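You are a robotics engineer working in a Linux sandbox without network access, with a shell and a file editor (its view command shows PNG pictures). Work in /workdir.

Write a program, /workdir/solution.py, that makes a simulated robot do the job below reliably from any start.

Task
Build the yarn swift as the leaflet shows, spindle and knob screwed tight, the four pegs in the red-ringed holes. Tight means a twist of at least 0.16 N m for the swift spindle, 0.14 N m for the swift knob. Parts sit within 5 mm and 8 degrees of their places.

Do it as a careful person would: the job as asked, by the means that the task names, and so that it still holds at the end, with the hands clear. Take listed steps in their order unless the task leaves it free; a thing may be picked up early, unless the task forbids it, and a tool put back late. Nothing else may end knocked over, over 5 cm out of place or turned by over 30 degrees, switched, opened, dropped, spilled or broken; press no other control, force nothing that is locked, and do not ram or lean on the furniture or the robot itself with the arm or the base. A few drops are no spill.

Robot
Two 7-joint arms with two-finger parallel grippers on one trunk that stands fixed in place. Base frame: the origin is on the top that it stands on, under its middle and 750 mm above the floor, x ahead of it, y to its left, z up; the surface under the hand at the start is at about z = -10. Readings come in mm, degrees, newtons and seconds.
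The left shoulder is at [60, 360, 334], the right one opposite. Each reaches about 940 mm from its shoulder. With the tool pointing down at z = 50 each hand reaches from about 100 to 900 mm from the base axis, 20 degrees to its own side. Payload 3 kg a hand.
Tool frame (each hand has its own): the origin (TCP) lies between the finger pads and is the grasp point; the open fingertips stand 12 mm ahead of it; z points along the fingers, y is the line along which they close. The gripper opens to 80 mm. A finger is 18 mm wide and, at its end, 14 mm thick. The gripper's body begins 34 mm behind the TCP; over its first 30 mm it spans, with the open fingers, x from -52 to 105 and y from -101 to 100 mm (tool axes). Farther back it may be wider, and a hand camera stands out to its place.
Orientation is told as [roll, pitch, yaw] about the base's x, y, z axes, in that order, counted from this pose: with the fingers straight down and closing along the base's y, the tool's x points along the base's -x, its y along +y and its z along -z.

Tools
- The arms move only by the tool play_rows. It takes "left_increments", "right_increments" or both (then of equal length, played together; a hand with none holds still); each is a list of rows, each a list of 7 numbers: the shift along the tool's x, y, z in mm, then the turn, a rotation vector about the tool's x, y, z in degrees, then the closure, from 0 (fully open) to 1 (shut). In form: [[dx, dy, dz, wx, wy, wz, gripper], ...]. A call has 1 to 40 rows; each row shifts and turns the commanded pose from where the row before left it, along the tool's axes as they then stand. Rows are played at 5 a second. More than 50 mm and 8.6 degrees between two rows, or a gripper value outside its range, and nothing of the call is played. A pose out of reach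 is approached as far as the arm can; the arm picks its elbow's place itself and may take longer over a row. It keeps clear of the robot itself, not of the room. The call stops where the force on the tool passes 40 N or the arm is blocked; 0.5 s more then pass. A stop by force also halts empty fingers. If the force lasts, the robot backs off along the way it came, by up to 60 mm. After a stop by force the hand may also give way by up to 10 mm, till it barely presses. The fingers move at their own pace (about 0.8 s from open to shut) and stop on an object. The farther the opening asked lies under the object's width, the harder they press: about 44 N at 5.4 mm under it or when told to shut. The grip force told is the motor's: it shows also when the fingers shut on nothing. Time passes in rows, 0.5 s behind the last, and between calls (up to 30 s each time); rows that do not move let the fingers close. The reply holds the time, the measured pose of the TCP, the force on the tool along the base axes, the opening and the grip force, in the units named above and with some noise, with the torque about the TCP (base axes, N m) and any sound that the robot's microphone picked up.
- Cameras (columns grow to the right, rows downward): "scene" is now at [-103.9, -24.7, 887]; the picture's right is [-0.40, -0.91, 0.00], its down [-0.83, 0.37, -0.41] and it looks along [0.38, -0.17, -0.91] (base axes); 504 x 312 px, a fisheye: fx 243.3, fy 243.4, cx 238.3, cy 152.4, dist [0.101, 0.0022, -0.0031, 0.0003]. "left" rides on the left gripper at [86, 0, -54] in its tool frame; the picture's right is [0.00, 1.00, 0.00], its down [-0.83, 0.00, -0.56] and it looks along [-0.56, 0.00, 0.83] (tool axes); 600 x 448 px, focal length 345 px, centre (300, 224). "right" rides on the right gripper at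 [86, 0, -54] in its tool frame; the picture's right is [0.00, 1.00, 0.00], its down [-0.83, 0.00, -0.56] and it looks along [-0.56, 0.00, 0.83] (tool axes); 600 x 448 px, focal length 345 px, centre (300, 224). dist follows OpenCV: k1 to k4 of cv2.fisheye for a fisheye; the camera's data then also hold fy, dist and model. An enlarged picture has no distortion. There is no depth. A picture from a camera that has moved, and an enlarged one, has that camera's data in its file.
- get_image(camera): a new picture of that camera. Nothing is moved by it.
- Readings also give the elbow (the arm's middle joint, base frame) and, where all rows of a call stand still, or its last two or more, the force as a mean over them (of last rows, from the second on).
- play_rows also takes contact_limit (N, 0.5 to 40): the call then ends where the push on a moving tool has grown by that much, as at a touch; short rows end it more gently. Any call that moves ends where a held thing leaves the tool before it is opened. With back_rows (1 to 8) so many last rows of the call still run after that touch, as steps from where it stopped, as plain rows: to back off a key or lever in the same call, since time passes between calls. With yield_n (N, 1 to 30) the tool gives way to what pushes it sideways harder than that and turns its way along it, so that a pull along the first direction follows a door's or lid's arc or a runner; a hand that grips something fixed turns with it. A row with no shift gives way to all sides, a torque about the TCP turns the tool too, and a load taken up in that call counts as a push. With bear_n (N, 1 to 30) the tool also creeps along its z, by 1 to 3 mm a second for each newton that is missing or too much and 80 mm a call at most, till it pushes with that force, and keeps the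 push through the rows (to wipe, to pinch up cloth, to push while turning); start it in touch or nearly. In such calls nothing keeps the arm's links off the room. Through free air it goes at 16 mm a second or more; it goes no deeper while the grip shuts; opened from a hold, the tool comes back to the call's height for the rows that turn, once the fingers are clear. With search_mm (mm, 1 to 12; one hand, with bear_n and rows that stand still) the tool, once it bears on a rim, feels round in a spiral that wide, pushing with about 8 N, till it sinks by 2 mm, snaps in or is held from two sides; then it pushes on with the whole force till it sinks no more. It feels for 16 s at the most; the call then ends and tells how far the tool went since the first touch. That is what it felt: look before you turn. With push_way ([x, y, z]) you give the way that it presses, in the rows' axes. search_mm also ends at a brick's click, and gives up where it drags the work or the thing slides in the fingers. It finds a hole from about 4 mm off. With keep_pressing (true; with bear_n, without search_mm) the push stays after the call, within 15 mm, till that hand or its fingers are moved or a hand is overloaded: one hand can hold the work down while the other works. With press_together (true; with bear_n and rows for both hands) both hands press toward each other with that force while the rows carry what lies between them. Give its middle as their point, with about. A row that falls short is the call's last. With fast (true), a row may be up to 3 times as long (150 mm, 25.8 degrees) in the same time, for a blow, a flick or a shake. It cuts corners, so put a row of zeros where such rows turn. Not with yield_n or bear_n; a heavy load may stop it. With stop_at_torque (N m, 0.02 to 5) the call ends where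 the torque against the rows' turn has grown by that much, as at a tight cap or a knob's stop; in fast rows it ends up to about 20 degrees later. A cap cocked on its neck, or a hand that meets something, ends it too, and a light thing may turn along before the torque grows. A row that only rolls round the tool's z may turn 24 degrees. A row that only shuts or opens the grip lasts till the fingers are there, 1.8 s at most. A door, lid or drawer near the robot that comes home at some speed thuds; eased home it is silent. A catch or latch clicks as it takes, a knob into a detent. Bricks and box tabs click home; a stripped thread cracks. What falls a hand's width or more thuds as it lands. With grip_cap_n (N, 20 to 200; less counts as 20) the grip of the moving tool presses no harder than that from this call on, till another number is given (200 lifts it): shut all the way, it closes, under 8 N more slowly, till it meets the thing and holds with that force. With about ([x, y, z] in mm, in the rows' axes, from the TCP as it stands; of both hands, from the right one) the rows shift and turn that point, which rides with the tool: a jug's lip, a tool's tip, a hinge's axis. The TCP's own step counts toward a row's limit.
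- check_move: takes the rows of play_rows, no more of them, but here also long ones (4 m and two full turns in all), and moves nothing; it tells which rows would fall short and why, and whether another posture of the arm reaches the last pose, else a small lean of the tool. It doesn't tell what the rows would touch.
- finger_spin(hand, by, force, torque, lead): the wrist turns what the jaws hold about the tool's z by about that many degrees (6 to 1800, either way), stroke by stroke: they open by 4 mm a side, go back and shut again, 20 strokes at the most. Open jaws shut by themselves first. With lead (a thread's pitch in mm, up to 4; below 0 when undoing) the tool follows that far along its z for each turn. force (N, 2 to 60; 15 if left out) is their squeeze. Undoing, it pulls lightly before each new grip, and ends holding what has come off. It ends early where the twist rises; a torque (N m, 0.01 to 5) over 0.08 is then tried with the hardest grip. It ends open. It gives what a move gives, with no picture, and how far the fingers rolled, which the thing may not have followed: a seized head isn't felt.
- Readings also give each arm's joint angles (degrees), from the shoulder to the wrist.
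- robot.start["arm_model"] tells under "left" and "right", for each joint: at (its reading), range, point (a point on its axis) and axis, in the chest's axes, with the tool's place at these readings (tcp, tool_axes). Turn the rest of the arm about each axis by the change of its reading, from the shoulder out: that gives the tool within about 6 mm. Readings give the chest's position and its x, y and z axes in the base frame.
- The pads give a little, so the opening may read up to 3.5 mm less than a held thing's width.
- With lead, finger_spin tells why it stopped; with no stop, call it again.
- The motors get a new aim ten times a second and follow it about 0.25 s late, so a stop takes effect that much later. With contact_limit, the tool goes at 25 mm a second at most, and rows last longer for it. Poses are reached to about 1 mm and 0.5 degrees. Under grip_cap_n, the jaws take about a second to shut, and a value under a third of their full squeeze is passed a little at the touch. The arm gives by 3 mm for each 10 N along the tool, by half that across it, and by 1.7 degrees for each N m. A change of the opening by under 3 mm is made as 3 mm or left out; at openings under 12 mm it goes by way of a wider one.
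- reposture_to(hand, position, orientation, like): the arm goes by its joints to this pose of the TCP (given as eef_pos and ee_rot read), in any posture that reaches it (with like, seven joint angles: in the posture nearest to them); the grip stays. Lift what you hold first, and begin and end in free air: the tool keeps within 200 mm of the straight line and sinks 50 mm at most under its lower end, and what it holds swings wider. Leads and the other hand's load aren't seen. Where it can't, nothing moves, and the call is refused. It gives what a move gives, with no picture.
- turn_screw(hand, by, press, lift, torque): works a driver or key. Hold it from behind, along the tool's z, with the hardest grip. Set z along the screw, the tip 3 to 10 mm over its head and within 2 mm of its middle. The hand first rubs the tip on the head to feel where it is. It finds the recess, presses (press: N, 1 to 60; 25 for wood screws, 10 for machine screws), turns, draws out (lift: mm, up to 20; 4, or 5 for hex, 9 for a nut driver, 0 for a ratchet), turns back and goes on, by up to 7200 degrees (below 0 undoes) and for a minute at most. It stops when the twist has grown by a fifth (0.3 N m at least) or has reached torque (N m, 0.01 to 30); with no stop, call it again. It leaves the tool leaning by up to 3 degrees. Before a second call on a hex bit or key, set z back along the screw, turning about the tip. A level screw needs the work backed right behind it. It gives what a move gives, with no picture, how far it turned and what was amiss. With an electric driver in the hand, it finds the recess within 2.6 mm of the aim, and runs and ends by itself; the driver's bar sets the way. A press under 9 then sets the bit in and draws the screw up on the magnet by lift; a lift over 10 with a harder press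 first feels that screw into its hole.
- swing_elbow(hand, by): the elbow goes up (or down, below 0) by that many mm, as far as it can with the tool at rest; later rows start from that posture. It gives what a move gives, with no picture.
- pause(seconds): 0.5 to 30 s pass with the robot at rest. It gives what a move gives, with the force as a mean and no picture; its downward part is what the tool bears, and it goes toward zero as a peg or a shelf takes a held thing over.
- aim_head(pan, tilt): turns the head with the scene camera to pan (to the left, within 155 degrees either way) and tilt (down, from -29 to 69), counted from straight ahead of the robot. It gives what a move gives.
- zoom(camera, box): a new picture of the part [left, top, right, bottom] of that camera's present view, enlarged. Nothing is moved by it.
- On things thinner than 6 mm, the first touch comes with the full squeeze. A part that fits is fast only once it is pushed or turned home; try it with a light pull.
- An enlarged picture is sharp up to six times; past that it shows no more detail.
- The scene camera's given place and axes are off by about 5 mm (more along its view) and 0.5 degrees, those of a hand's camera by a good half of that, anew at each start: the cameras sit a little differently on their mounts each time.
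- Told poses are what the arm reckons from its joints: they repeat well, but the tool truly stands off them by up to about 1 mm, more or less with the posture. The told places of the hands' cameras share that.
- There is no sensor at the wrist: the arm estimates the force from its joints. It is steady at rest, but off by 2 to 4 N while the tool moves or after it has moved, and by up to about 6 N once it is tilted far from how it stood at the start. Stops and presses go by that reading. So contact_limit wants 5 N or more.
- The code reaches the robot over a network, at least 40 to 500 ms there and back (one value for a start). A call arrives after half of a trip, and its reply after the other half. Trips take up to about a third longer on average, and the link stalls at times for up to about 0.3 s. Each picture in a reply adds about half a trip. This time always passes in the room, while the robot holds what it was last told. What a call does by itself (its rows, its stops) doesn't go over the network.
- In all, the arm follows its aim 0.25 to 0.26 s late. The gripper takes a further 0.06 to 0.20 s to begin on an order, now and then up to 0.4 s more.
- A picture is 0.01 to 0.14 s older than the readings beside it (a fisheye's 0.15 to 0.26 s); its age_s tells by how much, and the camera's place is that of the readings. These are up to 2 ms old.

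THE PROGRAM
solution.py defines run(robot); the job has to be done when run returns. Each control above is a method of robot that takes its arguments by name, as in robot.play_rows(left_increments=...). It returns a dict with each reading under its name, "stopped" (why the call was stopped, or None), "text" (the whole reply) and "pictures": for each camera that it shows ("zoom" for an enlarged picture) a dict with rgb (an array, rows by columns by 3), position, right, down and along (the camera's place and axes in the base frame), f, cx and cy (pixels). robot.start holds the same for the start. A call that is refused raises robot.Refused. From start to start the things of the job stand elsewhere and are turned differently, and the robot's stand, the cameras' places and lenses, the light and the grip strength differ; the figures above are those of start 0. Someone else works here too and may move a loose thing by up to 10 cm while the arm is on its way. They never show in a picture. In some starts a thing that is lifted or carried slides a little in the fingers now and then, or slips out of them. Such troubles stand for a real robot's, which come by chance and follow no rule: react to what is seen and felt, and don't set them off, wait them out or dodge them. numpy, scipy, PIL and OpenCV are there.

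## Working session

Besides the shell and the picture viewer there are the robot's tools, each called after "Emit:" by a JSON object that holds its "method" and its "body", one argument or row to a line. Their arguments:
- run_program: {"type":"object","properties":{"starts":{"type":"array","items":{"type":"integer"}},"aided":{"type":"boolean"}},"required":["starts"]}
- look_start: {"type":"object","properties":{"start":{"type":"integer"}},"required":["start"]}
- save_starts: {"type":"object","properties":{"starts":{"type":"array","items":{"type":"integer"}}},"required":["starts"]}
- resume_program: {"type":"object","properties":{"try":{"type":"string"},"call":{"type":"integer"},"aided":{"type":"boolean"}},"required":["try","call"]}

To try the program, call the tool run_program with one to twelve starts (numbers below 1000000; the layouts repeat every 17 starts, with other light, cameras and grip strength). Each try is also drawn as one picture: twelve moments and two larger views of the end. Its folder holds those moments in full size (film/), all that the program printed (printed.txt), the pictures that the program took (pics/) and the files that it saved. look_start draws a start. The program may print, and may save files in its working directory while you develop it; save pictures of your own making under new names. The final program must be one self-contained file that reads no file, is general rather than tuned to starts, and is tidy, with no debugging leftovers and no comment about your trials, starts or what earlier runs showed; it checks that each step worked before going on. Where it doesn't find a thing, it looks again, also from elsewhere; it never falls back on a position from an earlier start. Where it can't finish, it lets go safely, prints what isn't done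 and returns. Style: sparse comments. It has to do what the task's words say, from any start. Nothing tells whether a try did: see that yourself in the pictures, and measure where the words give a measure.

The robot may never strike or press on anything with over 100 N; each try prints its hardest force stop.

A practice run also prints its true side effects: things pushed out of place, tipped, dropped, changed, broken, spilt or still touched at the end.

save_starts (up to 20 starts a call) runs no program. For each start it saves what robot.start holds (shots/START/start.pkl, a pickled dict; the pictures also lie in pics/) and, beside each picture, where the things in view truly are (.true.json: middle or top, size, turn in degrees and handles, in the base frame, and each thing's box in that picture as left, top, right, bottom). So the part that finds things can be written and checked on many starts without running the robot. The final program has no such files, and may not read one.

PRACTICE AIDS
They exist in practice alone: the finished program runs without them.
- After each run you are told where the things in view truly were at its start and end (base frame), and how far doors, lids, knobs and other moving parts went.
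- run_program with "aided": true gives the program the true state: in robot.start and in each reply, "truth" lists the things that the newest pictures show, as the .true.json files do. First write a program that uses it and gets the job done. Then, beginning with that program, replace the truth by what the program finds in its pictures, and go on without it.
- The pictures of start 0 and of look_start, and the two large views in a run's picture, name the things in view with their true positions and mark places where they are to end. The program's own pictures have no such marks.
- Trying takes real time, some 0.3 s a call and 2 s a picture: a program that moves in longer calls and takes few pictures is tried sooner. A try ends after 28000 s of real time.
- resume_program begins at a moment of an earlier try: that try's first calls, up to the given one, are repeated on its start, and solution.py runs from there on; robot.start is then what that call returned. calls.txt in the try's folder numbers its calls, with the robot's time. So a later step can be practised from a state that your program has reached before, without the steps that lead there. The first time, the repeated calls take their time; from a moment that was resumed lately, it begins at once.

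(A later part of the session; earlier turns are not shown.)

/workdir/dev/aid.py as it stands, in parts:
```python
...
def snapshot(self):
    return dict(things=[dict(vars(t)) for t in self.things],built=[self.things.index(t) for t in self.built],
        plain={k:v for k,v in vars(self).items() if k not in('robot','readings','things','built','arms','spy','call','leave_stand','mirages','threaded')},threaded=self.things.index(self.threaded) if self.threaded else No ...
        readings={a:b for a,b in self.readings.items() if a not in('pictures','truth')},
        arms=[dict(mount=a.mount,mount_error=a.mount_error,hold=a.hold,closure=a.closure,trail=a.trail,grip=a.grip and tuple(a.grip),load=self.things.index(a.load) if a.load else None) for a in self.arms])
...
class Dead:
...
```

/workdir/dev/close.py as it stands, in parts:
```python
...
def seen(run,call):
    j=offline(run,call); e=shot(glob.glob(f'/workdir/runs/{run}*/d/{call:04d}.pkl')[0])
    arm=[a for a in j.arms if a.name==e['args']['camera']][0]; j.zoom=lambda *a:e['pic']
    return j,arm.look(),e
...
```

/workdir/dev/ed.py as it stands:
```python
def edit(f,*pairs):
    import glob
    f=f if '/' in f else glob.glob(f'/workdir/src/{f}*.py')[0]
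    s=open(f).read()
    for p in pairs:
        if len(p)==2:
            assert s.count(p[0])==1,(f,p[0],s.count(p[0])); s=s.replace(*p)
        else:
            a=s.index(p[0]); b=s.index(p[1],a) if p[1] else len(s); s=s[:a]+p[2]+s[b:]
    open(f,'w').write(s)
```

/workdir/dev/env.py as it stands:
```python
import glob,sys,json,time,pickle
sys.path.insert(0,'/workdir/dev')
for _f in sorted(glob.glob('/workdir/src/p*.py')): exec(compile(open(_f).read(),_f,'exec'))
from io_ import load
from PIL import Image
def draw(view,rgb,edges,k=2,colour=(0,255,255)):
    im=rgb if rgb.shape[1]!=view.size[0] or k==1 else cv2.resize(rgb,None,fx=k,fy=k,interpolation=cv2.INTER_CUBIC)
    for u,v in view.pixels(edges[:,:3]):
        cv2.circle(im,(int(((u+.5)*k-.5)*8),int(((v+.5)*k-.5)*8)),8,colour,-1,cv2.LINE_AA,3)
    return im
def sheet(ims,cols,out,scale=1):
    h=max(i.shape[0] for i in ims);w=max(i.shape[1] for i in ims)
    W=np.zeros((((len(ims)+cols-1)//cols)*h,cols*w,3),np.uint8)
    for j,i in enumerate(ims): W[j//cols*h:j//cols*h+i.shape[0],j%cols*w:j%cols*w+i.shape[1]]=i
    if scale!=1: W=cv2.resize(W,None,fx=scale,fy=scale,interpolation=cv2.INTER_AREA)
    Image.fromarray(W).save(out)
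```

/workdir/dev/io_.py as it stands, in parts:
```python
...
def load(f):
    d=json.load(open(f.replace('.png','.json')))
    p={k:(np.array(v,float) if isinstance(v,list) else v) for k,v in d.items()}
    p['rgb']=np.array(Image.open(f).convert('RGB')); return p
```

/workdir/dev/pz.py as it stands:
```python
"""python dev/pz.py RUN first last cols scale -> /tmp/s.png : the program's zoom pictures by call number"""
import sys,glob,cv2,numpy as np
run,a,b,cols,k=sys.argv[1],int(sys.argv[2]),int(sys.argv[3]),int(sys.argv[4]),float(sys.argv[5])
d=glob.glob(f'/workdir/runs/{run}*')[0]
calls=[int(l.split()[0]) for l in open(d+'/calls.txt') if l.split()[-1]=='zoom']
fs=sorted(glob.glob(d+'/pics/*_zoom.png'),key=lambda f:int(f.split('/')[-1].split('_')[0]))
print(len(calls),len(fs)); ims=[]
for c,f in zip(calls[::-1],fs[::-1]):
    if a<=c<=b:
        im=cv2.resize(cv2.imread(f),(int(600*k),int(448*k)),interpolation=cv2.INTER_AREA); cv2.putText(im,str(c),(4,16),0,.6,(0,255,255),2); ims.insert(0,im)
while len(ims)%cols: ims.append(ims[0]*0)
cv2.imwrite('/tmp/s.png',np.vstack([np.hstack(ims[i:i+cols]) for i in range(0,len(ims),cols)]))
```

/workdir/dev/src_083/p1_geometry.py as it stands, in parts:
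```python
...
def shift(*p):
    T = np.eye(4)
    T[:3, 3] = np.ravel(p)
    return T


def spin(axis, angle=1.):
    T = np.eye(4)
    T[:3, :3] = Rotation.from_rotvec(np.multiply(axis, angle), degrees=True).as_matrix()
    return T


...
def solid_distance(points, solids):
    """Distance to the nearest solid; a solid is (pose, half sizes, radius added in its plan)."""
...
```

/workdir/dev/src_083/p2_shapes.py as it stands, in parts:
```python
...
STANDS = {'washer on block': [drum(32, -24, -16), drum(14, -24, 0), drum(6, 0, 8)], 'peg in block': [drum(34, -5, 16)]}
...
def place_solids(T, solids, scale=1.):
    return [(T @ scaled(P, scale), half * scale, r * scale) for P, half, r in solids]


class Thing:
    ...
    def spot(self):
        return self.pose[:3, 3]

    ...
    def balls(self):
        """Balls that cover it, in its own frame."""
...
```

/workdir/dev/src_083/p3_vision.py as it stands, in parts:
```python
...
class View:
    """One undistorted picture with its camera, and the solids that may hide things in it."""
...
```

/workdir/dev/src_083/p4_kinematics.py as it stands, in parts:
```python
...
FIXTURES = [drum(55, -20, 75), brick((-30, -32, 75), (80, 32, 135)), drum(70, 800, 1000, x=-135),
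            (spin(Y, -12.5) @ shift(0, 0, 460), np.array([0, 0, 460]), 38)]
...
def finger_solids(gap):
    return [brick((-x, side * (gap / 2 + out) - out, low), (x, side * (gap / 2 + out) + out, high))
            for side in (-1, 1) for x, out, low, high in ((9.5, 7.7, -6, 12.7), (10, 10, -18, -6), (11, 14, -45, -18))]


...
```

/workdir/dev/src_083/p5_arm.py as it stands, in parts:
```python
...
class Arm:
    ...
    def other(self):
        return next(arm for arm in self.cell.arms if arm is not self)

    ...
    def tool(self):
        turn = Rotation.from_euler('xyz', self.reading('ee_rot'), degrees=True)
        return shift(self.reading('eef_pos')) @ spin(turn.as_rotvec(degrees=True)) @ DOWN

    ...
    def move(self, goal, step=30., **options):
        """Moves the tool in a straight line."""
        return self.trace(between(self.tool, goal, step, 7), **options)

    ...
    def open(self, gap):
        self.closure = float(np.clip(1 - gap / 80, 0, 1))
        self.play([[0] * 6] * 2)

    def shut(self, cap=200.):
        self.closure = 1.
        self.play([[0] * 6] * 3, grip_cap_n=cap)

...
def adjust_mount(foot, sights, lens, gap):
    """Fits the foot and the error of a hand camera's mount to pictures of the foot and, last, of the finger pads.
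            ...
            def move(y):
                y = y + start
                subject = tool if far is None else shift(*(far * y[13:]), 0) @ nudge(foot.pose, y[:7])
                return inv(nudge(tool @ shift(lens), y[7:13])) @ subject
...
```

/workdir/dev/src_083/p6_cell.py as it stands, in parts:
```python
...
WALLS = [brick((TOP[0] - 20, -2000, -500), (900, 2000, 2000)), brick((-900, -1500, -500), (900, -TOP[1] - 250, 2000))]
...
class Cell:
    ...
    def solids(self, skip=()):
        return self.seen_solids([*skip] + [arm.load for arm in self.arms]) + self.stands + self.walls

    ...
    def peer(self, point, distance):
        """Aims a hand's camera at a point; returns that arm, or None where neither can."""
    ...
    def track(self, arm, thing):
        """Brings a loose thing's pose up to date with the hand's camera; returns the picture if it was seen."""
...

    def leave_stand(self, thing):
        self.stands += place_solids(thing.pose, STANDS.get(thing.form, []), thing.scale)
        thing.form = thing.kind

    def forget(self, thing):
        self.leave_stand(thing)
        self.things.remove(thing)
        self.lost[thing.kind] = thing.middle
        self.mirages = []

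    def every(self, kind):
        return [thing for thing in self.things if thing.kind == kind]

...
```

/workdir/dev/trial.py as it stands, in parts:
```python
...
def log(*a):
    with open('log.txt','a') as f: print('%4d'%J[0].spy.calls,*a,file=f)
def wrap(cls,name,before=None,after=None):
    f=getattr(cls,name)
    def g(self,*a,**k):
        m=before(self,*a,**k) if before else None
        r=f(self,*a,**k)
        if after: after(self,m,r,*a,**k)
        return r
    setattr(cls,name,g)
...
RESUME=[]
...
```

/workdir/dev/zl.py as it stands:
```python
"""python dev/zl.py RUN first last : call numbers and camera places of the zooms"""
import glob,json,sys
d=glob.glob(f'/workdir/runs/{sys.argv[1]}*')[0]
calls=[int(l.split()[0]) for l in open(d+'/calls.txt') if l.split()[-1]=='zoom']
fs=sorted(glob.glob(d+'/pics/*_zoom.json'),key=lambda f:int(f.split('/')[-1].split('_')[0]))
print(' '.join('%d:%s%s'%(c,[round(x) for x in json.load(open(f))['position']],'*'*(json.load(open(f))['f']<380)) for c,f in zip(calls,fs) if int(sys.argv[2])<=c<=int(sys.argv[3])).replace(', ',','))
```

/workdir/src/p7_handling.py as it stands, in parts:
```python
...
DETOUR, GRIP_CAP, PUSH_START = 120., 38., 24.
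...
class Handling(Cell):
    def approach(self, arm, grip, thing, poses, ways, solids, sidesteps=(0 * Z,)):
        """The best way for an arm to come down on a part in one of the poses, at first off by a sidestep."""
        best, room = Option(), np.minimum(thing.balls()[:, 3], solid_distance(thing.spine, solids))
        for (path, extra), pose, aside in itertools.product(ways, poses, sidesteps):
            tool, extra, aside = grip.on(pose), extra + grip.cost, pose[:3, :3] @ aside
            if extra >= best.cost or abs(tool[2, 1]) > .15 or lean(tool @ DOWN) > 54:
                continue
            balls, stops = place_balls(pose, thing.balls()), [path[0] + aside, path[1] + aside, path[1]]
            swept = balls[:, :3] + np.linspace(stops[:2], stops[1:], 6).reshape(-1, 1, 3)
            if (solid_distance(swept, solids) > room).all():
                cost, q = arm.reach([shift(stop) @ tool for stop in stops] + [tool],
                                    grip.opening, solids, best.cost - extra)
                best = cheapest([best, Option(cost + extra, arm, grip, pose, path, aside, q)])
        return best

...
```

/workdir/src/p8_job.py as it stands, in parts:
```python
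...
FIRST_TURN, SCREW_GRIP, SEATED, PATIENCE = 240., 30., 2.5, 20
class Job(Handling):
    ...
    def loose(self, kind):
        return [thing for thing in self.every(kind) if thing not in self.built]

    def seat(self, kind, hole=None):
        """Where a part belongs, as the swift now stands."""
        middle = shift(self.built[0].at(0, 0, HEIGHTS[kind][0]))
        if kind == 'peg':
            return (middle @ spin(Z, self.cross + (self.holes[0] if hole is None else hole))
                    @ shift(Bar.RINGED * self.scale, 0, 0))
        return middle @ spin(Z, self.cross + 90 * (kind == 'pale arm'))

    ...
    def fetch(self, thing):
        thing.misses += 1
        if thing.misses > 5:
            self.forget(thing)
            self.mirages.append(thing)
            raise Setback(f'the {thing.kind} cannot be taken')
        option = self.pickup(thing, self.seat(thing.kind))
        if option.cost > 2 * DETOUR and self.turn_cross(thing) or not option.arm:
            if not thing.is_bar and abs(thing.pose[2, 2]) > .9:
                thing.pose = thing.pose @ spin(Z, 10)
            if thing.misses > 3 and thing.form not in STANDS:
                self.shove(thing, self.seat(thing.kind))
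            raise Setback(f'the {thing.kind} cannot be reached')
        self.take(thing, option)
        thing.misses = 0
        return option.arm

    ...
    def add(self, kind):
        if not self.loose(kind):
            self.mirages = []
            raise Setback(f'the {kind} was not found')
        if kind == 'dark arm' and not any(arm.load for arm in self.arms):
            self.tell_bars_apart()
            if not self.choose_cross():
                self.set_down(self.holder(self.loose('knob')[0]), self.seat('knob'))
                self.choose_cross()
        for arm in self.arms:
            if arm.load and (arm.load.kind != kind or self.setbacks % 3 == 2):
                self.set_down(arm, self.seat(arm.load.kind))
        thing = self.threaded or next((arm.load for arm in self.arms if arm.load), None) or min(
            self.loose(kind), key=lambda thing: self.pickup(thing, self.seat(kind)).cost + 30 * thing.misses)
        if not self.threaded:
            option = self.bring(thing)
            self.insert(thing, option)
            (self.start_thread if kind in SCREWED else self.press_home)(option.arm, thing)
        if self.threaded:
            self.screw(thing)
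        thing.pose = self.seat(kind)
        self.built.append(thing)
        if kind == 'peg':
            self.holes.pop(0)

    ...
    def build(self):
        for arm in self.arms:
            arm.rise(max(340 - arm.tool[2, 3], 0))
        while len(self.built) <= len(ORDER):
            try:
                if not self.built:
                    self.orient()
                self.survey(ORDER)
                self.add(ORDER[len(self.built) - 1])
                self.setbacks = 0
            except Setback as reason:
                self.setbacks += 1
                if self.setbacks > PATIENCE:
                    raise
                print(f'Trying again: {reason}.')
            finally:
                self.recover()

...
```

```bash
cd /workdir && cp -r src dev/src_092 && python - <<'EOF'
exec(open('/workdir/dev/ed.py').read())
edit('p6',('''    def leave_stand(self, thing):''','''    def review(self, things):
        """Looks again at loose parts, which may have been moved since they were seen."""
        for thing in [thing for thing in things if thing not in self.built and thing.kind != 'leaflet']:
            arm = self.peer(thing.middle, 300)
            if arm and not self.track(arm, thing):
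                self.forget(thing)

    def neighbours(self, thing):
        return [other for other in self.things
                if other is not thing and solid_distance(thing.spine, other.solids()).min() < 110]

    def leave_stand(self, thing):'''))
edit('p8',('''        thing.misses += 1
        if thing.misses > 5:''','''        thing.misses += 1
        if thing.misses == 3:
            self.review(self.neighbours(thing))
        if thing.misses > 5:'''),
('''        if not self.loose(kind):
            self.mirages = []''','''        if not self.loose(kind):
            self.review(self.things)
            self.mirages = []'''),
('''                print(f'Trying again: {reason}.')''','''                if self.setbacks == PATIENCE // 2:  # an empty block may have been moved as well
                    self.stands = []
                print(f'Trying again: {reason}.')'''))
EOF
grep -h -B1 "has left" runs/0[5-9]*/printed.txt | grep -v "^--" | cut -c1-70 | paste - - | sort | uniq -c | sort -rn | head -40; python -B dev/zl.py 092_start309 0 60; sed -n 280,290p runs/092_start309/calls.txt
```

```text
      3 Trying again: the pale arm slipped out.	The pale arm has left the left hand.
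      1 Trying again: the right hand did not get through.	The pale arm has left the right hand.
      1 Trying again: the right arm was stopped on its way (stopped (right han	The washer has left the right hand.
      1 Trying again: the left arm was stopped on its way (stopped (left hand)	The spindle has left the left hand.
      1 Trying again: the left arm was stopped on its way (stopped (left hand)	The peg has left the left hand.
      1 Trying again: the dark arm slipped out.	The dark arm has left the left hand.
11:[-102,0,885]* 12:[-102,0,885] 13:[-102,0,885] 14:[-102,0,885] 15:[-102,0,885] 16:[-102,0,885] 17:[-102,0,885] 22:[310,55,345] 25:[311,54,345] 28:[409,195,345] 32:[416,60,196] 35:[307,192,195] 36:[307,192,195] 45:[287,169,344] 48:[286,167,344] 51:[434,82,345] 55:[401,199,195] 58:[329,44,194] 59:[329,44,194]
280 401.0 s play_rows
281 401.0 s zoom
282 401.2 s zoom
283 401.9 s zoom
284 403.7 s reposture_to
285 405.1 s play_rows
286 406.4 s play_rows
287 408.2 s reposture_to
288 408.9 s play_rows
289 409.0 s zoom
290 415.9 s reposture_to
```

```bash
cd /workdir && grep -c "def review" src/p6_cell.py && cat > dev/state309b.py <<'EOF'
exec(open('/workdir/dev/env.py').read()); exec(open('/workdir/dev/aid.py').read())
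import os
np.set_printoptions(precision=2,suppress=True,linewidth=200)
d='/workdir/runs/092_start309'
fs=sorted(glob.glob(d+'/pics/*_zoom.json'),key=lambda f:int(f.split('/')[-1].split('_')[0]))
def pic(f):
    p=json.load(open(f)); p['rgb']=np.array(Image.open(f[:-4]+'png').convert('RGB')); return p
Dead.start=dict(pickle.load(open('/workdir/shots/309/start.pkl','rb')))
job=Job(Dead()); feet=[]
for arm,i in zip(job.arms,(7,13)):
    V=[View(pic(f)) for f in fs[i:i+6]]
    for v in V: v.blockers=FIXTURES+place_solids(v.pose@inv(arm.mount),finger_solids(24.2))
    foot=Thing('foot','foot',shift(357,127,-4.4),.93)
    foot,arm.mount_error=adjust_mount(foot,[(v.pose@inv(arm.mount),v,far) for v,far in zip(V[1:],(1,1,0,0,None))],arm.mount[:3,3],24.2)
    print(foot.spot,foot.scale,foot.score); feet.append(foot)
job.table,job.scale=z0,s=np.mean([(f.spot[2],f.scale) for f in feet],0); job.floor=z0+140
foot.pose,foot.scale=shift(*foot.spot[:2],z0),s
j=job; j.built=[foot]; j.built.append(Thing('spindle','spindle',j.seat('spindle'),s))
j.things=j.built+[Thing('peg','peg in block',shift(x,y,z0+5*s),s) for x,y in ((90,-72),(116,-111),(141,-150),(167,-189))]
j.things+=[Thing('dark arm','dark arm',shift(319,285,z0)@spin(Z,6),s),Thing('pale arm','pale arm',shift(368,454,z0)@spin(Z,-5),s),Thing('knob','knob',shift(281,-147,z0),s),
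   Thing('leaflet','leaflet',shift(671,-177,z0)@spin(Z,-104)@shift(0,-91,0),.94)]
j.every('pale arm')[0].paleness=1
j.stands=place_solids(shift(272,-65,z0+24*s),STANDS['washer on block'],s); j.lost['washer']=np.array([340,40,200.])
job.top=shift(360,140,0)@spin(Z,6); job.walls=place_solids(job.top,WALLS)
j.arms[0].closure=.3; j.arms[1].closure=.75
os.makedirs(d+'/s',exist_ok=True); pickle.dump(snapshot(job),open(d+'/s/0286.pkl','wb'))
EOF
cat > solution.py <<'EOF'
exec(open('/workdir/dev/trial.py').read())
RESUME[:]=['092_start309',286]
STOP['built']=5
EOF
```

```text
1
```

Emit:
{"method": "save_starts", "body": {
  "starts": [309]
}}

```text
shots/309: start.pkl, pics/000_scene.true.json, pics/000_right.true.json, pics/000_left.true.json
```

```bash
cd /workdir && python -B dev/state309b.py
```

```text
[357.65 127.85  -5.06] 0.9298131744852073 0.8452192371754461
[357.42 127.72  -4.23] 0.9329377796581912 0.7835247636937132
```

Emit:
{"method": "resume_program", "body": {
  "try": "092_start309",
  "call": 286,
  "aided": true
}}

```text
start 309: the program ran to its end; ended at 953 s after 336 calls; force stops 0; side effects: none; picture: runs/094_start309/film.png
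truly, at the start (base frame, mm): limestone swift foot middle [357.0, 127.0, 28.0], turned 87.0 degrees; brass washer middle [272.0, -65.0, 20.0], turned -77.0 degrees; dark swift arm middle [319.0, 285.0, 6.0], turned -174.0 degrees; pale swift arm middle [368.0, 454.0, 6.0], turned 175.0 degrees; skein peg middle [90.0, -72.0, 54.0], turned -57.0 degrees; skein peg middle [116.0, -111.0, 54.0], turned -57.0 degrees; skein peg middle [141.0, -150.0, 54.0], turned -57.0 degrees; skein peg middle [167.0, -189.0, 54.0], turned -57.0 degrees; swift spindle middle [382.0, -141.0, 12.0], turned -79.0 degrees; swift knob middle [281.0, -147.0, 12.0], turned 67.0 degrees; leaflet middle [671.0, -177.0, 122.0], turned -104.0 degrees
truly, at the end (base frame, mm): limestone swift foot middle [357.0, 128.0, 28.0], turned 86.0 degrees; brass washer middle [358.0, 128.0, 129.0], turned 110.0 degrees; dark swift arm middle [358.0, 128.0, 141.0], turned 166.0 degrees; pale swift arm middle [358.0, 128.0, 141.0], turned 76.0 degrees; skein peg middle [90.0, -72.0, 54.0], turned -57.0 degrees; skein peg middle [116.0, -112.0, 54.0], turned -57.0 degrees; skein peg middle [141.0, -151.0, 54.0], turned -57.0 degrees; skein peg middle [166.0, -190.0, 54.0], turned -57.0 degrees; swift spindle middle [357.0, 128.0, 106.0], turned 164.0 degrees; swift knob middle [357.0, 128.0, 170.0], turned 40.0 degrees; washer block middle [202.0, -137.0, 10.0], turned 176.0 degrees; peg block middle [128.0, -131.0, 5.0], turned -57.0 degrees
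Trying again: the washer cannot be reached.
Trying again: the washer cannot be reached.
Trying again: the washer cannot be reached.
Trying again: the washer cannot be reached.
Trying again: the washer cannot be reached.
Trying again: the washer cannot be reached.
The knob is tight: it withstands 0.24 N m.
```

```bash
cd /workdir && cp dev/solution_092.py solution.py && cut -c1-170 runs/093*/log.txt | head -90
```

```text
cut: 'runs/093*/log.txt': No such file or directory
```

```bash
cd /workdir && cmp dev/solution_092.py solution.py; cut -c1-170 runs/094*/log.txt | head -60; python -B dev/pz.py 094 290 350 5 0.5
```

```text
 298   close washer 0.69>0.82 [ 297.6 -144.5   -2.3] moved 3.1 lean 0
 298  track r washer True 0.69>0.82 [ 297.6 -144.5   -2.3] [-0.9  0.4  2.9]
 298 turn_cross False 0>0
 298 SETBACK the washer cannot be reached
 298 turn_cross False 0>0
 298 SETBACK the washer cannot be reached
 301   close peg in block 0.00>0.70 [ 166.2 -189.6   61.6] moved 1.1 lean 0
 301  track r peg in block True 0.00>0.70 [ 166.2 -189.6   61.6] [-0.8 -0.6  0.1]
 304   close knob 0.00>0.20 [ 284.5 -145.2   12.2] moved 4.0 lean 0
 304   close knob 0.00>0.20 [ 284.6 -145.2   12.2] moved 4.0 lean 0
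 306   close knob 0.57>0.71 [ 269.  -172.4   12. ] moved 0.5 lean 0
 306  track r knob True 0.00>0.71 [ 269.  -172.4   12. ] [-12.  -25.4  -0.2]
 306 turn_cross False 0>0
 306 SETBACK the washer cannot be reached
 306 turn_cross False 0>0
 306 shove washer [ 297.6 -144.5   -2.3]
 306  push left [-43.3  25.    0. ] cost 62 [ 342.7 -170.5   10.7    5.2   19.5  -29.7]
 314   close washer 0.82>0.87 [ 297.8 -144.2   -3.6] moved 1.4 lean 0
 314  track l washer True 0.82>0.87 [ 297.8 -144.2   -3.6] [ 0.1  0.3 -1.4]
 316   close washer 0.87>0.86 [ 298.  -144.2   -3.6] moved 0.2 lean 0
 316  track l washer True 0.87>0.86 [ 298.  -144.2   -3.6] [0.2 0.  0. ]
 323 shoved [ 254.5 -119.1   -2. ]
 323 SETBACK the washer cannot be reached
 334   close washer 0.76>0.85 [ 276.9 -132.6   -3.6] moved 1.0 lean 0
 334  track l washer True 0.76>0.85 [ 276.9 -132.6   -3.6] [ 0.7 -0.7 -0.3]
 334 turn_cross False 0>0
 334 SETBACK the washer cannot be reached
 334 turn_cross False 0>0
 334 SETBACK the washer cannot be reached
 337   close peg in block 0.00>0.75 [ 141.5 -149.7   61.4] moved 0.6 lean 0
 337  track l peg in block True 0.00>0.75 [ 141.5 -149.7   61.4] [ 0.5  0.3 -0.1]
 340   close peg in block 0.70>0.75 [ 167.1 -188.6   61.5] moved 1.4 lean 0
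 340  track l peg in block True 0.70>0.75 [ 167.1 -188.6   61.5] [ 0.9  1.  -0.1]
 343   close knob 0.71>0.78 [ 268.8 -173.    11.9] moved 0.7 lean 0
 343  track l knob True 0.71>0.78 [ 268.8 -173.    11.9] [-0.2 -0.6 -0.1]
 343 take washer left cost 5 tilt 0 grip 0 skew 0 [  0.   0. 170.] [ 65.  12.   1. 129.  -0.  39. -63.]
 348   close washer 0.85>0.84 [ 276.7 -133.3   -4. ] moved 0.8 lean 0
 348  track l washer True 0.85>0.84 [ 276.7 -133.3   -4. ] [-0.2 -0.7 -0.4]
 350   close washer 0.84>0.86 [ 276.4 -133.4   -3.6] moved 0.5 lean 0
 350  track l washer True 0.84>0.86 [ 276.4 -133.4   -3.6] [-0.3 -0.1  0.4]
 357  gap 50.2 of 52.2 41.4 [ 1.3  0.1 -1.1]
 360  inspect washer 0.84 [ 1.2 -0.1  0.3  0.1  0.4 -0. ]
 360 insert washer left cost 1 [  0.   0. 100.] [  36.  -22.    2.  157.    1.   46. -113.]
 363  inspect2 washer 0.84 [ 0.1  0.3  0.1 -0.  -0.1  0. ]
 364  watch washer 0.71 [0.3 0.2] 0.0 dz -0.0
 366  inspect2 washer 0.84 [-0.1 -0.2 -0.1  0.1  0.1 -0. ]
 367  watch washer 0.71 [-0.1 -0.1] 0.0 dz -0.0
 371  short -0.3
 373  watch washer 0.79 [-0.5 -0.5] 0.0 dz -0.0
 373  measure washer 0.86 -1.1 true ('0.2', 180)
 373 ADDED washer t=544
 375 cross 165 True
 375 take dark arm right cost 4 tilt 0 grip 0 skew 0 [  0.   0. 170.] [  70.   32.    1.   96.   -0.   52. -115.]
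 383   close dark arm 0.00>0.74 [319.  284.9   5.8] moved 0.3 lean 0
 383  track r dark arm True 0.00>0.74 [319.  284.9   5.8] [-0.  -0.1  0.2]
 385   close dark arm 0.74>0.58 [318.9 284.9   6. ] moved 0.2 lean 0
 385  track r dark arm True 0.74>0.58 [318.9 284.9   6. ] [-0.1 -0.   0.2]
 392  gap 27.9 of 27.9 41.6 [ 0.7  1.5 -0.3]
 396  inspect dark arm 0.51 [-0.4 -0.2 -0.5  0.  -0.2  0.1]
 396 insert dark arm right cost 1 [  0.   0. 100.] [  61.   -3.   -1.  136.   -0.   47. -105.]
123 61
```

View /tmp/s.png

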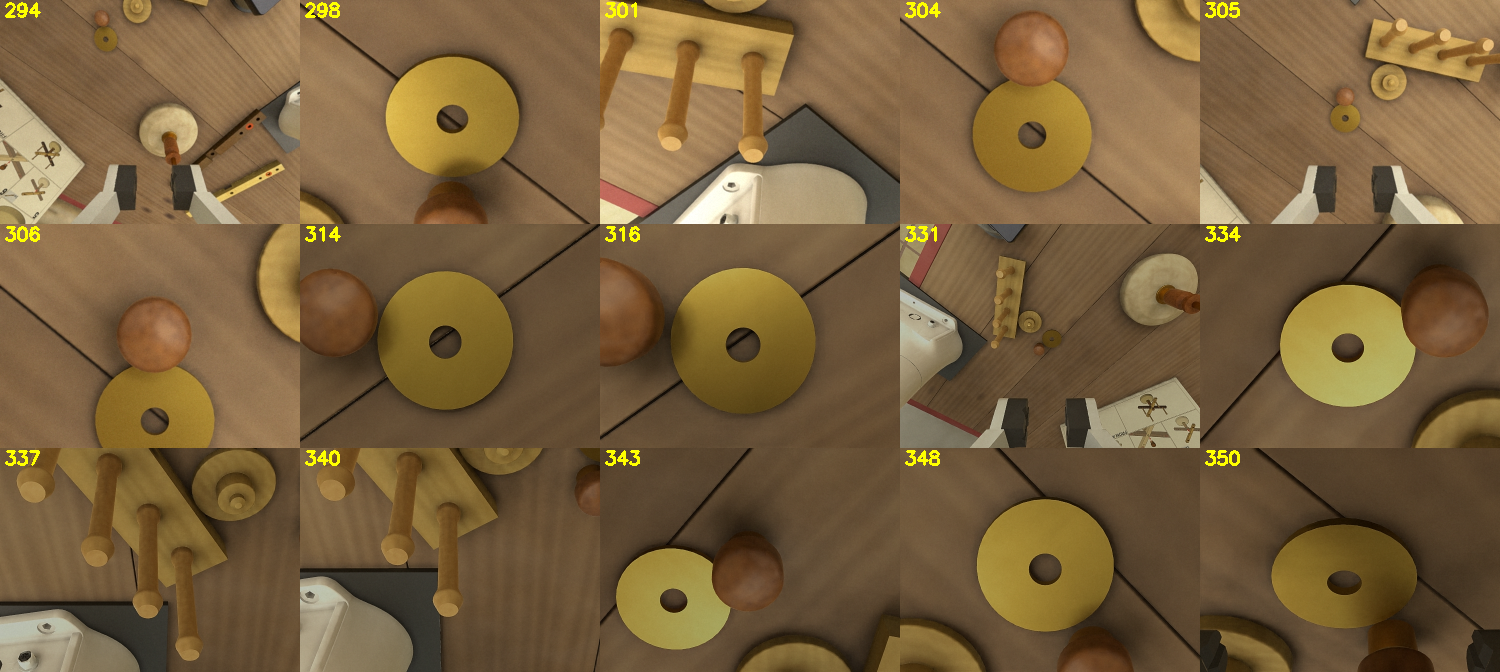

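```bash
cd /workdir && python - <<'EOF'
exec(open('/workdir/dev/ed.py').read())
edit('p7',("np.minimum(thing.balls()[:, 3], solid_distance(thing.spine, solids))","np.minimum(thing.balls()[:, 3], solid_distance(thing.spine, solids) - 6)"))
EOF
cat > dev/drops2.py <<'EOF'
"""Practice only: the hand lets go of parts on the way, to rehearse finding and taking them again."""
exec(open('/workdir/dev/trial.py').read())
CHANCE={'spindle':.6,'washer':.7,'dark arm':.3,'pale arm':.3,'knob':.6,'peg':.4}
DROP=dict(done=set(),arm=None,count=0)
def _armed(s,m,r,a,t,g):
    dice=DROP.setdefault('dice',np.random.default_rng(int(abs(s.table)*1e6)))
    if len(s.built) not in DROP['done']:
        DROP['done'].add(len(s.built))
        if dice.random()<CHANCE[t.kind]: DROP.update(arm=a,count=dice.choice([1,2,2,3]))
wrap(Job,'close_on',None,_armed)
_ji2=Job.__init__
def _ji3(self,robot):
    _ji2(self,robot); inner=self.call
    def call(name,**k):
        r=inner(name,**k); a=DROP['arm']
        if a and a.load and (k.get('hand')==a.name or a.name+'_increments' in k):
            DROP['count']-=1
            if DROP['count']==0:
                DROP['arm']=None; log('LETGO',a.load.kind,a.load.middle)
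                step=a.tool[:3,:3].T@(DROP['dice'].normal(0,4,3)*[1,1,0]+5*Z); c=float(np.clip(1-(a.gap+16)/80,0,1))
                turn=0 if a.load.is_bar else float(DROP['dice'].uniform(-7,7))
                T=a.tool; inner('play_rows',**{a.name+'_increments':[[*map(float,step),0,turn,0,c]]*4})
                a.shut(GRIP_CAP); a.move(T)
                return dict(r,stopped='let go in practice')
        return r
    self.call=call
Job.__init__=_ji3
EOF
cp dev/drops2.py solution.py
```

```text
(no output)
```

Emit:
{"method": "run_program", "body": {
  "starts": [1020,1021,1022,1023,1024,1025],
  "aided": true
}}

```text
start 1020: the program ran to its end; ended at 1212 s after 717 calls; force stops 0; side effects: none; picture: runs/095_start1020/film.png
truly, at the start (base frame, mm): limestone swift foot middle [281.0, -1.0, 27.0], turned 4.0 degrees; brass washer middle [466.0, -21.0, 18.0], turned -75.0 degrees; dark swift arm middle [333.0, 203.0, 2.0], turned 3.0 degrees; pale swift arm middle [383.0, 384.0, 2.0], turned 3.0 degrees; skein peg middle [278.0, -253.0, 57.0], turned -102.0 degrees; skein peg middle [267.0, -305.0, 57.0], turned -102.0 degrees; skein peg middle [255.0, -357.0, 57.0], turned -102.0 degrees; skein peg middle [244.0, -408.0, 57.0], turned -102.0 degrees; swift spindle middle [38.0, -211.0, 9.0], turned 63.0 degrees; swift knob middle [448.0, -295.0, 9.0], turned 8.0 degrees; washer block middle [466.0, -21.0, 7.0], turned -75.0 degrees; leaflet middle [663.0, -336.0, 127.0], turned -100.0 degrees; peg block middle [261.0, -331.0, 1.0], turned -102.0 degrees
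truly, at the end (base frame, mm): limestone swift foot middle [281.0, -1.0, 27.0], turned 3.0 degrees; dark swift arm middle [281.0, 0.0, 156.0], turned -162.0 degrees; pale swift arm middle [281.0, 0.0, 156.0], turned -71.0 degrees; skein peg middle [278.0, -253.0, 57.0], turned -102.0 degrees; skein peg middle [267.0, -305.0, 57.0], turned -102.0 degrees; skein peg middle [255.0, -357.0, 57.0], turned -102.0 degrees; skein peg middle [244.0, -408.0, 57.0], turned -102.0 degrees; swift spindle middle [281.0, -1.0, 116.0], turned 153.0 degrees; swift knob middle [404.0, -159.0, 7.0], turned 16.0 degrees
Trying again: the spindle slipped out.
The spindle has left the left hand.
The spindle is tight: it withstands 0.39 N m.
Trying again: the washer slipped out.
The washer has left the left hand.
Trying again: the knob slipped out.
The knob has left the right hand.
Trying again: the knob was not found.
Trying again: the knob cannot be reached.
Trying again: the knob is not seen where it was.
Trying again: the knob cannot be reached.
Trying again: the knob cannot be reached.
Trying again: the knob cannot be reached.
Trying again: the knob cannot be reached.
Trying again: the knob cannot be reached.
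Trying again: the knob cannot be taken.
Trying again: the knob cannot be reached.
Trying again: the knob cannot be reached.
Trying again: the knob cannot be reached.
Trying again: the knob cannot be reached.
Trying again: the knob cannot be reached.
Trying again: the knob cannot be taken.
Trying again: the knob cannot be reached.
Trying again: the knob cannot be reached.
Trying again: the knob cannot be reached.
Trying again: the knob cannot be reached.
Stopped: the knob cannot be reached. Not fitted: knob, peg, peg, peg, peg.

start 1021: the program ran to its end; ended at 1517 s after 957 calls; force stops 0; side effects: none; picture: runs/095_start1021/film.png
truly, at the start (base frame, mm): limestone swift foot middle [408.0, 264.0, 25.0], turned 91.0 degrees; brass washer middle [413.0, 108.0, 17.0], turned -70.0 degrees; dark swift arm middle [335.0, 427.0, 3.0], turned 13.0 degrees; pale swift arm middle [185.0, 520.0, 3.0], turned 0.0 degrees; skein peg middle [141.0, -7.0, 51.0], turned -86.0 degrees; skein peg middle [145.0, -53.0, 51.0], turned -86.0 degrees; skein peg middle [148.0, -100.0, 51.0], turned -86.0 degrees; skein peg middle [152.0, -146.0, 51.0], turned -86.0 degrees; swift spindle middle [387.0, -139.0, 10.0], turned 60.0 degrees; swift knob middle [234.0, 188.0, 10.0], turned 67.0 degrees; leaflet middle [658.0, 146.0, 119.0], turned -82.0 degrees; washer block middle [413.0, 108.0, 8.0], turned -70.0 degrees
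truly, at the end (base frame, mm): limestone swift foot middle [408.0, 264.0, 25.0], turned 91.0 degrees; dark swift arm middle [408.0, 264.0, 138.0], turned -29.0 degrees; pale swift arm middle [408.0, 264.0, 138.0], turned -119.0 degrees; skein peg middle [471.0, 376.0, 187.0], turned 124.0 degrees; skein peg middle [297.0, 327.0, 188.0], turned 124.0 degrees; skein peg middle [519.0, 200.0, 187.0], turned -163.0 degrees; skein peg middle [346.0, 152.0, 187.0], turned -59.0 degrees; swift spindle middle [408.0, 264.0, 103.0], turned 54.0 degrees; swift knob middle [408.0, 264.0, 167.0], turned -47.0 degrees
Trying again: the spindle slipped out.
The spindle has left the left hand.
The spindle is tight: it withstands 0.21 N m.
Trying again: the washer slipped out.
The washer has left the left hand.
Trying again: the pale arm slipped out.
The pale arm has left the left hand.
The knob is tight: it withstands 0.19 N m.
Trying again: the right arm was stopped on its way (let go in practice).
The peg has left the right hand.
Trying again: the peg slipped out.
The peg has left the left hand.
Trying again: the peg slipped out.
The peg has left the left hand.
Trying again: the peg slipped out.
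The peg has left the right hand.
The swift is built.

start 1022: the program ran to its end; ended at 2295 s after 1138 calls; force stops 0; side effects: none; picture: runs/095_start1022/film.png
truly, at the start (base frame, mm): limestone swift foot middle [361.0, 22.0, 30.0], turned 120.0 degrees; brass washer middle [178.0, -97.0, 21.0], turned -131.0 degrees; dark swift arm middle [410.0, 174.0, 6.0], turned -40.0 degrees; pale swift arm middle [429.0, 383.0, 6.0], turned 169.0 degrees; skein peg middle [69.0, -130.0, 58.0], turned -136.0 degrees; skein peg middle [34.0, -165.0, 58.0], turned -136.0 degrees; skein peg middle [-2.0, -200.0, 58.0], turned -136.0 degrees; skein peg middle [-37.0, -234.0, 58.0], turned -136.0 degrees; swift spindle middle [165.0, 43.0, 13.0], turned -135.0 degrees; swift knob middle [129.0, -208.0, 13.0], turned -165.0 degrees; leaflet middle [289.0, -413.0, 136.0], turned -124.0 degrees
truly, at the end (base frame, mm): limestone swift foot middle [361.0, 22.0, 30.0], turned 120.0 degrees; brass washer middle [361.0, 21.0, 137.0], turned -157.0 degrees; dark swift arm middle [410.0, 174.0, 6.0], turned -40.0 degrees; pale swift arm middle [429.0, 383.0, 6.0], turned 169.0 degrees; skein peg middle [69.0, -130.0, 58.0], turned -136.0 degrees; skein peg middle [34.0, -165.0, 58.0], turned -136.0 degrees; skein peg middle [-2.0, -200.0, 58.0], turned -136.0 degrees; skein peg middle [-37.0, -234.0, 58.0], turned -136.0 degrees; swift spindle middle [361.0, 22.0, 113.0], turned -96.0 degrees; swift knob middle [129.0, -208.0, 13.0], turned -165.0 degrees
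Trying again: the spindle slipped out.
The spindle has left the right hand.
The spindle is tight: it withstands 0.23 N m.
Trying again: the left arm was stopped on its way (let go in practice).
The washer has left the left hand.
Trying again: the washer cannot be reached.
Trying again: the washer cannot be reached.
Trying again: the washer is not seen where it was.
Trying again: the washer is not seen where it was.
Trying again: the washer was not found.
Trying again: the washer is not seen where it was.
Trying again: the washer is not seen where it was.
Trying again: the washer was not found.
Trying again: the washer cannot be reached.
Trying again: the washer cannot be reached.
Trying again: the washer cannot be reached.
Trying again: the washer cannot be reached.
Trying again: the washer cannot be reached.
Trying again: the washer cannot be taken.
Trying again: the washer cannot be reached.
Trying again: the washer cannot be reached.
Trying again: the washer cannot be reached.
Trying again: the washer is not seen where it was.
Trying again: the washer cannot be reached.
Stopped: the washer cannot be reached. Not fitted: washer, dark arm, pale arm, knob, peg, peg, peg, peg.

start 1023: the program ran to its end; ended at 1442 s after 888 calls; force stops 0; side effects: none; picture: runs/095_start1023/film.png
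truly, at the start (base frame, mm): limestone swift foot middle [357.0, 127.0, 28.0], turned 87.0 degrees; brass washer middle [272.0, -65.0, 20.0], turned -77.0 degrees; dark swift arm middle [319.0, 285.0, 6.0], turned -174.0 degrees; pale swift arm middle [368.0, 454.0, 6.0], turned 175.0 degrees; skein peg middle [90.0, -72.0, 54.0], turned -57.0 degrees; skein peg middle [116.0, -111.0, 54.0], turned -57.0 degrees; skein peg middle [141.0, -150.0, 54.0], turned -57.0 degrees; skein peg middle [167.0, -189.0, 54.0], turned -57.0 degrees; swift spindle middle [382.0, -141.0, 12.0], turned -79.0 degrees; swift knob middle [281.0, -147.0, 12.0], turned 67.0 degrees; leaflet middle [671.0, -177.0, 122.0], turned -104.0 degrees
truly, at the end (base frame, mm): limestone swift foot middle [356.0, 127.0, 28.0], turned 86.0 degrees; dark swift arm middle [357.0, 127.0, 141.0], turned 166.0 degrees; pale swift arm middle [357.0, 126.0, 141.0], turned 75.0 degrees; skein peg middle [90.0, -72.0, 54.0], turned -57.0 degrees; skein peg middle [116.0, -111.0, 54.0], turned -57.0 degrees; skein peg middle [141.0, -150.0, 54.0], turned -57.0 degrees; skein peg middle [167.0, -189.0, 54.0], turned -57.0 degrees; swift spindle middle [356.0, 127.0, 106.0], turned -150.0 degrees; swift knob middle [356.0, 127.0, 178.0], turned 147.0 degrees
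Trying again: the spindle slipped out.
The spindle has left the right hand.
The spindle is tight: it withstands 0.23 N m.
Trying again: the left arm was stopped on its way (let go in practice).
The knob has left the left hand.
Trying again: the knob is not seen where it was.
Trying again: the knob is not seen where it was.
Trying again: the knob has moved.
Trying again: the knob is not seen where it was.
Trying again: the knob is not seen where it was.
Trying again: the knob is not seen where it was.
Trying again: the knob is not seen where it was.
Trying again: the knob was not found.
Trying again: the knob cannot be reached.
Trying again: the knob cannot be reached.
Trying again: the knob cannot be reached.
Trying again: the knob cannot be reached.
Trying again: the knob cannot be reached.
Trying again: the knob cannot be taken.
Trying again: the knob cannot be reached.
Trying again: the knob cannot be reached.
Trying again: the knob cannot be reached.
Trying again: the knob cannot be reached.
Trying again: the knob cannot be reached.
Stopped: the knob cannot be taken. Not fitted: knob, peg, peg, peg, peg.

start 1024: the program ran to its end; ended at 2328 s after 1308 calls; force stops 0; side effects: none; picture: runs/095_start1024/film.png
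truly, at the start (base frame, mm): limestone swift foot middle [198.0, 162.0, 32.0], turned 159.0 degrees; brass washer middle [432.0, 9.0, 23.0], turned -58.0 degrees; dark swift arm middle [354.0, 406.0, 7.0], turned 173.0 degrees; pale swift arm middle [479.0, 548.0, 7.0], turned -177.0 degrees; skein peg middle [264.0, -20.0, 63.0], turned -85.0 degrees; skein peg middle [268.0, -74.0, 63.0], turned -85.0 degrees; skein peg middle [273.0, -128.0, 63.0], turned -85.0 degrees; skein peg middle [278.0, -182.0, 63.0], turned -85.0 degrees; swift spindle middle [405.0, -155.0, 14.0], turned -107.0 degrees; swift knob middle [188.0, -2.0, 14.0], turned -47.0 degrees; leaflet middle [688.0, -143.0, 126.0], turned -78.0 degrees; washer block middle [432.0, 9.0, 12.0], turned -58.0 degrees; peg block middle [271.0, -101.0, 6.0], turned -85.0 degrees
truly, at the end (base frame, mm): limestone swift foot middle [198.0, 161.0, 32.0], turned 159.0 degrees; dark swift arm middle [198.0, 161.0, 164.0], turned 75.0 degrees; pale swift arm middle [198.0, 161.0, 164.0], turned 164.0 degrees; skein peg middle [264.0, -20.0, 63.0], turned -85.0 degrees; skein peg middle [268.0, -74.0, 63.0], turned -85.0 degrees; skein peg middle [273.0, -128.0, 63.0], turned -85.0 degrees; skein peg middle [278.0, -182.0, 63.0], turned -85.0 degrees; swift spindle middle [198.0, 161.0, 123.0], turned -145.0 degrees; swift knob middle [308.0, 98.0, 11.0], turned -139.0 degrees
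Trying again: the spindle slipped out.
The spindle has left the left hand.
The spindle is tight: it withstands 0.33 N m.
Trying again: the washer slipped out.
The washer has left the right hand.
Trying again: the right arm was stopped on its way (let go in practice).
The knob has left the right hand.
Trying again: the knob has moved.
Trying again: the knob is not seen where it was.
Trying again: the knob has moved.
Trying again: the knob is not seen where it was.
Trying again: the knob has moved.
Trying again: the knob is not seen where it was.
Trying again: the knob has moved.
Trying again: the knob is not seen where it was.
Trying again: the knob cannot be reached.
Trying again: the knob cannot be reached.
Trying again: the knob cannot be reached.
Trying again: the knob cannot be reached.
Trying again: the knob cannot be reached.
Trying again: the knob cannot be taken.
Trying again: the knob has moved.
Trying again: the knob is not seen where it was.
Trying again: the knob has moved.
Trying again: the knob is not seen where it was.
Trying again: the knob has moved.
Stopped: the knob is not seen where it was. Not fitted: knob, peg, peg, peg, peg.

start 1025: the program ran to its end; ended at 1158 s after 673 calls; force stops 0; side effects: none; picture: runs/095_start1025/film.png
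truly, at the start (base frame, mm): limestone swift foot middle [386.0, 263.0, 30.0], turned -108.0 degrees; brass washer middle [450.0, 87.0, 21.0], turned -113.0 degrees; dark swift arm middle [333.0, 411.0, 5.0], turned 5.0 degrees; pale swift arm middle [383.0, 562.0, 5.0], turned 20.0 degrees; skein peg middle [160.0, 39.0, 59.0], turned -104.0 degrees; skein peg middle [147.0, -11.0, 59.0], turned -104.0 degrees; skein peg middle [135.0, -61.0, 59.0], turned -104.0 degrees; skein peg middle [122.0, -111.0, 59.0], turned -104.0 degrees; swift spindle middle [438.0, -66.0, 13.0], turned 91.0 degrees; swift knob middle [241.0, 192.0, 13.0], turned -5.0 degrees; leaflet middle [664.0, 66.0, 122.0], turned -79.0 degrees; washer block middle [450.0, 87.0, 11.0], turned -113.0 degrees
truly, at the end (base frame, mm): limestone swift foot middle [386.0, 263.0, 30.0], turned -108.0 degrees; dark swift arm middle [385.0, 264.0, 154.0], turned -120.0 degrees; pale swift arm middle [385.0, 264.0, 154.0], turned -30.0 degrees; skein peg middle [263.0, 333.0, 209.0], turned 165.0 degrees; skein peg middle [456.0, 387.0, 209.0], turned -164.0 degrees; skein peg middle [316.0, 140.0, 209.0], turned -13.0 degrees; skein peg middle [509.0, 193.0, 209.0], turned 164.0 degrees; swift spindle middle [386.0, 263.0, 116.0], turned 70.0 degrees; swift knob middle [386.0, 263.0, 186.0], turned 104.0 degrees
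Trying again: the spindle has moved.
Trying again: the spindle slipped out.
The spindle has left the left hand.
The spindle is tight: it withstands 0.22 N m.
Trying again: the washer slipped out.
The washer has left the right hand.
The knob is tight: it withstands 0.22 N m.
Trying again: the peg slipped out.
The peg has left the left hand.
The swift is built.
```

```bash
cd /workdir && cp dev/solution_092.py solution.py && for d in runs/*_start102[0-5]; do echo == $d; grep "LETGO\|SETBACK\|ADDED\|shove \|VERDICT\|Error" $d/log.txt | cut -c1-100 | awk '{$1=$1};1' | tr '\n' ';'; echo; done
```

```text
== runs/095_start1020
124 LETGO spindle [ 38.5 -209.9 179. ];127 SETBACK the spindle slipped out;280 ADDED spindle t=421;300 LETGO washer [465.6 -20.3 45.1];304 SETBACK the washer slipped out;342 ADDED washer t=525;380 ADDED dark arm t=618;417 ADDED pale arm t=676;439 LETGO knob [ 447.5 -294.4 179.7];442 SETBACK the knob slipped out;556 SETBACK the knob was not found;582 SETBACK the knob cannot be reached;588 SETBACK the knob is not seen where it was;596 SETBACK the knob cannot be reached;596 SETBACK the knob cannot be reached;596 SETBACK the knob cannot be reached;596 shove knob [ 118.2 -228.6 10.8];596 SETBACK the knob cannot be reached;596 shove knob [ 118.2 -228.6 10.8];596 SETBACK the knob cannot be reached;596 SETBACK the knob cannot be taken;657 SETBACK the knob cannot be reached;657 SETBACK the knob cannot be reached;657 SETBACK the knob cannot be reached;657 shove knob [ 116.7 -228.8 10.8];657 SETBACK the knob cannot be reached;657 shove knob [ 116.7 -228.8 10.8];657 SETBACK the knob cannot be reached;657 SETBACK the knob cannot be taken;713 SETBACK the knob cannot be reached;713 SETBACK the knob cannot be reached;713 SETBACK the knob cannot be reached;713 shove knob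 [ 87.7 -229.1 10.8];713 SETBACK the knob cannot be reached;713 shove knob [ 87.7 -229.1 10.8];713 SETBACK the knob cannot be reached;
== runs/095_start1021
160 LETGO spindle [ 387.9 -140.6 179.7];163 SETBACK the spindle slipped out;301 ADDED spindle t=449;317 LETGO washer [414.6 108.4 44. ];321 SETBACK the washer slipped out;365 ADDED washer t=546;397 ADDED dark arm t=620;413 LETGO pale arm [269.8 625.7 44. ];416 SETBACK the pale arm slipped out;517 ADDED pale arm t=824;664 ADDED knob t=1028;684 LETGO peg [216.2 189.6 293.6];687 SETBACK the right arm was stopped on its way (let go in practice);728 ADDED peg t=1142;750 LETGO peg [ 149.3 -100.9 221. ];753 SETBACK the peg slipped out;793 ADDED peg t=1252;811 LETGO peg [199.3 -98.8 183.7];814 SETBACK the peg slipped out;861 ADDED peg t=1366;883 LETGO peg [266.1 142.4 171.9];886 SETBACK the peg slipped out;951 ADDED peg t=1508;956 VERDICT sp 0/0/0 da 0/-0/0 pa 0/-0/0 kn 0/0/0 sk -1/-0/1 sk -2/1/4 sk -2/-0/3 sk -2/-0/3;
== runs/095_start1022
105 SETBACK no free way for the left arm;106 SETBACK no free way for the left arm;127 SETBACK the left arm found no way;150 LETGO spindle [165. 42.7 52.1];154 SETBACK the spindle slipped out;309 ADDED spindle t=527;329 LETGO washer [360.3 21.9 237.2];332 SETBACK the left arm was stopped on its way (let go in practice);388 SETBACK the washer cannot be reached;388 SETBACK the washer cannot be reached;400 SETBACK the washer is not seen where it was;518 SETBACK the washer is not seen where it was;685 SETBACK the washer was not found;795 SETBACK the washer is not seen where it was;843 SETBACK the washer is not seen where it was;995 SETBACK the washer was not found;1067 SETBACK the washer cannot be reached;1067 SETBACK the washer cannot be reached;1099 SETBACK the washer cannot be reached;1099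 shove washer [ 91.4 -184.3 17.1];1099 SETBACK the washer cannot be reached;1099 shove washer [ 91.4 -184.3 17.1];1099 SETBACK the washer cannot be reached;1099 SETBACK the washer cannot be taken;1107 SETBACK the washer cannot be reached;1107 SETBACK the washer cannot be reached;1110 SETBACK the washer cannot be reached;1110 shove washer [176.3 -81. 32.6];1117 SETBACK the washer is not seen where it was;1127 SETBACK the washer cannot be reached;1127 SETBACK the washer cannot be reached;
== runs/095_start1023
130 LETGO spindle [ 381.7 -140.6 182.9];133 SETBACK the spindle slipped out;283 ADDED spindle t=423;321 ADDED washer t=479;355 ADDED dark arm t=563;392 ADDED pale arm t=621;411 LETGO knob [356.2 127.4 269.4];414 SETBACK the left arm was stopped on its way (let go in practice);508 SETBACK the knob is not seen where it was;522 SETBACK the knob is not seen where it was;538 SETBACK the knob has moved;544 SETBACK the knob is not seen where it was;559 SETBACK the knob is not seen where it was;586 SETBACK the knob is not seen where it was;690 SETBACK the knob is not seen where it was;834 SETBACK the knob was not found;870 SETBACK the knob cannot be reached;870 SETBACK the knob cannot be reached;870 SETBACK the knob cannot be reached;870 shove knob [-44. 236.6 13.4];870 SETBACK the knob cannot be reached;870 shove knob [-44. 236.6 13.4];870 SETBACK the knob cannot be reached;870 SETBACK the knob cannot be taken;873 SETBACK the right arm found no way;881 SETBACK the knob cannot be reached;881 SETBACK the knob cannot be reached;881 SETBACK the knob cannot be reached;881 shove knob [-52. 276.4 13.4];881 SETBACK the knob cannot be reached;881 shove knob [-52. 276.4 13.4];881 SETBACK the knob cannot be reached;881 SETBACK the knob cannot be taken;
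== runs/095_start1024
123 LETGO spindle [ 404.9 -155.1 53.6];127 SETBACK the spindle slipped out;248 ADDED spindle t=415;265 LETGO washer [432.5 9.3 193.1];268 SETBACK the washer slipped out;307 ADDED washer t=515;372 ADDED dark arm t=674;408 ADDED pale arm t=732;432 LETGO knob [382.8 29.8 238.3];435 SETBACK the right arm was stopped on its way (let go in practice);549 SETBACK the knob has moved;555 SETBACK the knob is not seen where it was;652 SETBACK the knob has moved;658 SETBACK the knob is not seen where it was;759 SETBACK the knob has moved;766 SETBACK the knob is not seen where it was;860 SETBACK the knob has moved;866 SETBACK the knob is not seen where it was;939 SETBACK the knob cannot be reached;939 SETBACK the knob cannot be reached;939 SETBACK the knob cannot be reached;939 shove knob [ 8.1 -71.9 15.4];939 SETBACK the knob cannot be reached;939 shove knob [ 8.1 -71.9 15.4];939 SETBACK the knob cannot be reached;939 SETBACK the knob cannot be taken;945 SETBACK the right arm found no way;1047 SETBACK the knob has moved;1054 SETBACK the knob is not seen where it was;1159 SETBACK the knob has moved;1165 SETBACK the knob is not seen where it was;1291 SETBACK the knob has moved;1298 SETBACK the knob is not seen where it was;
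== runs/095_start1025
120 SETBACK the spindle has moved;136 LETGO spindle [ 405.4 -119.8 183.6];139 SETBACK the spindle slipped out;252 ADDED spindle t=403;269 LETGO washer [451.4 86.3 191.6];272 SETBACK the washer slipped out;309 ADDED washer t=504;352 ADDED dark arm t=599;383 ADDED pale arm t=650;489 ADDED knob t=836;510 LETGO peg [147.8 -10.5 229.1];513 SETBACK the peg slipped out;554 ADDED peg t=954;593 ADDED peg t=1021;632 ADDED peg t=1086;667 ADDED peg t=1147;672 VERDICT sp 0/1/0 da 1/-0/0 pa 1/-0/0 kn 0/0/0 sk -2/1/3 sk -1/1/2 sk -2/1/2 sk -2/1/1;
```

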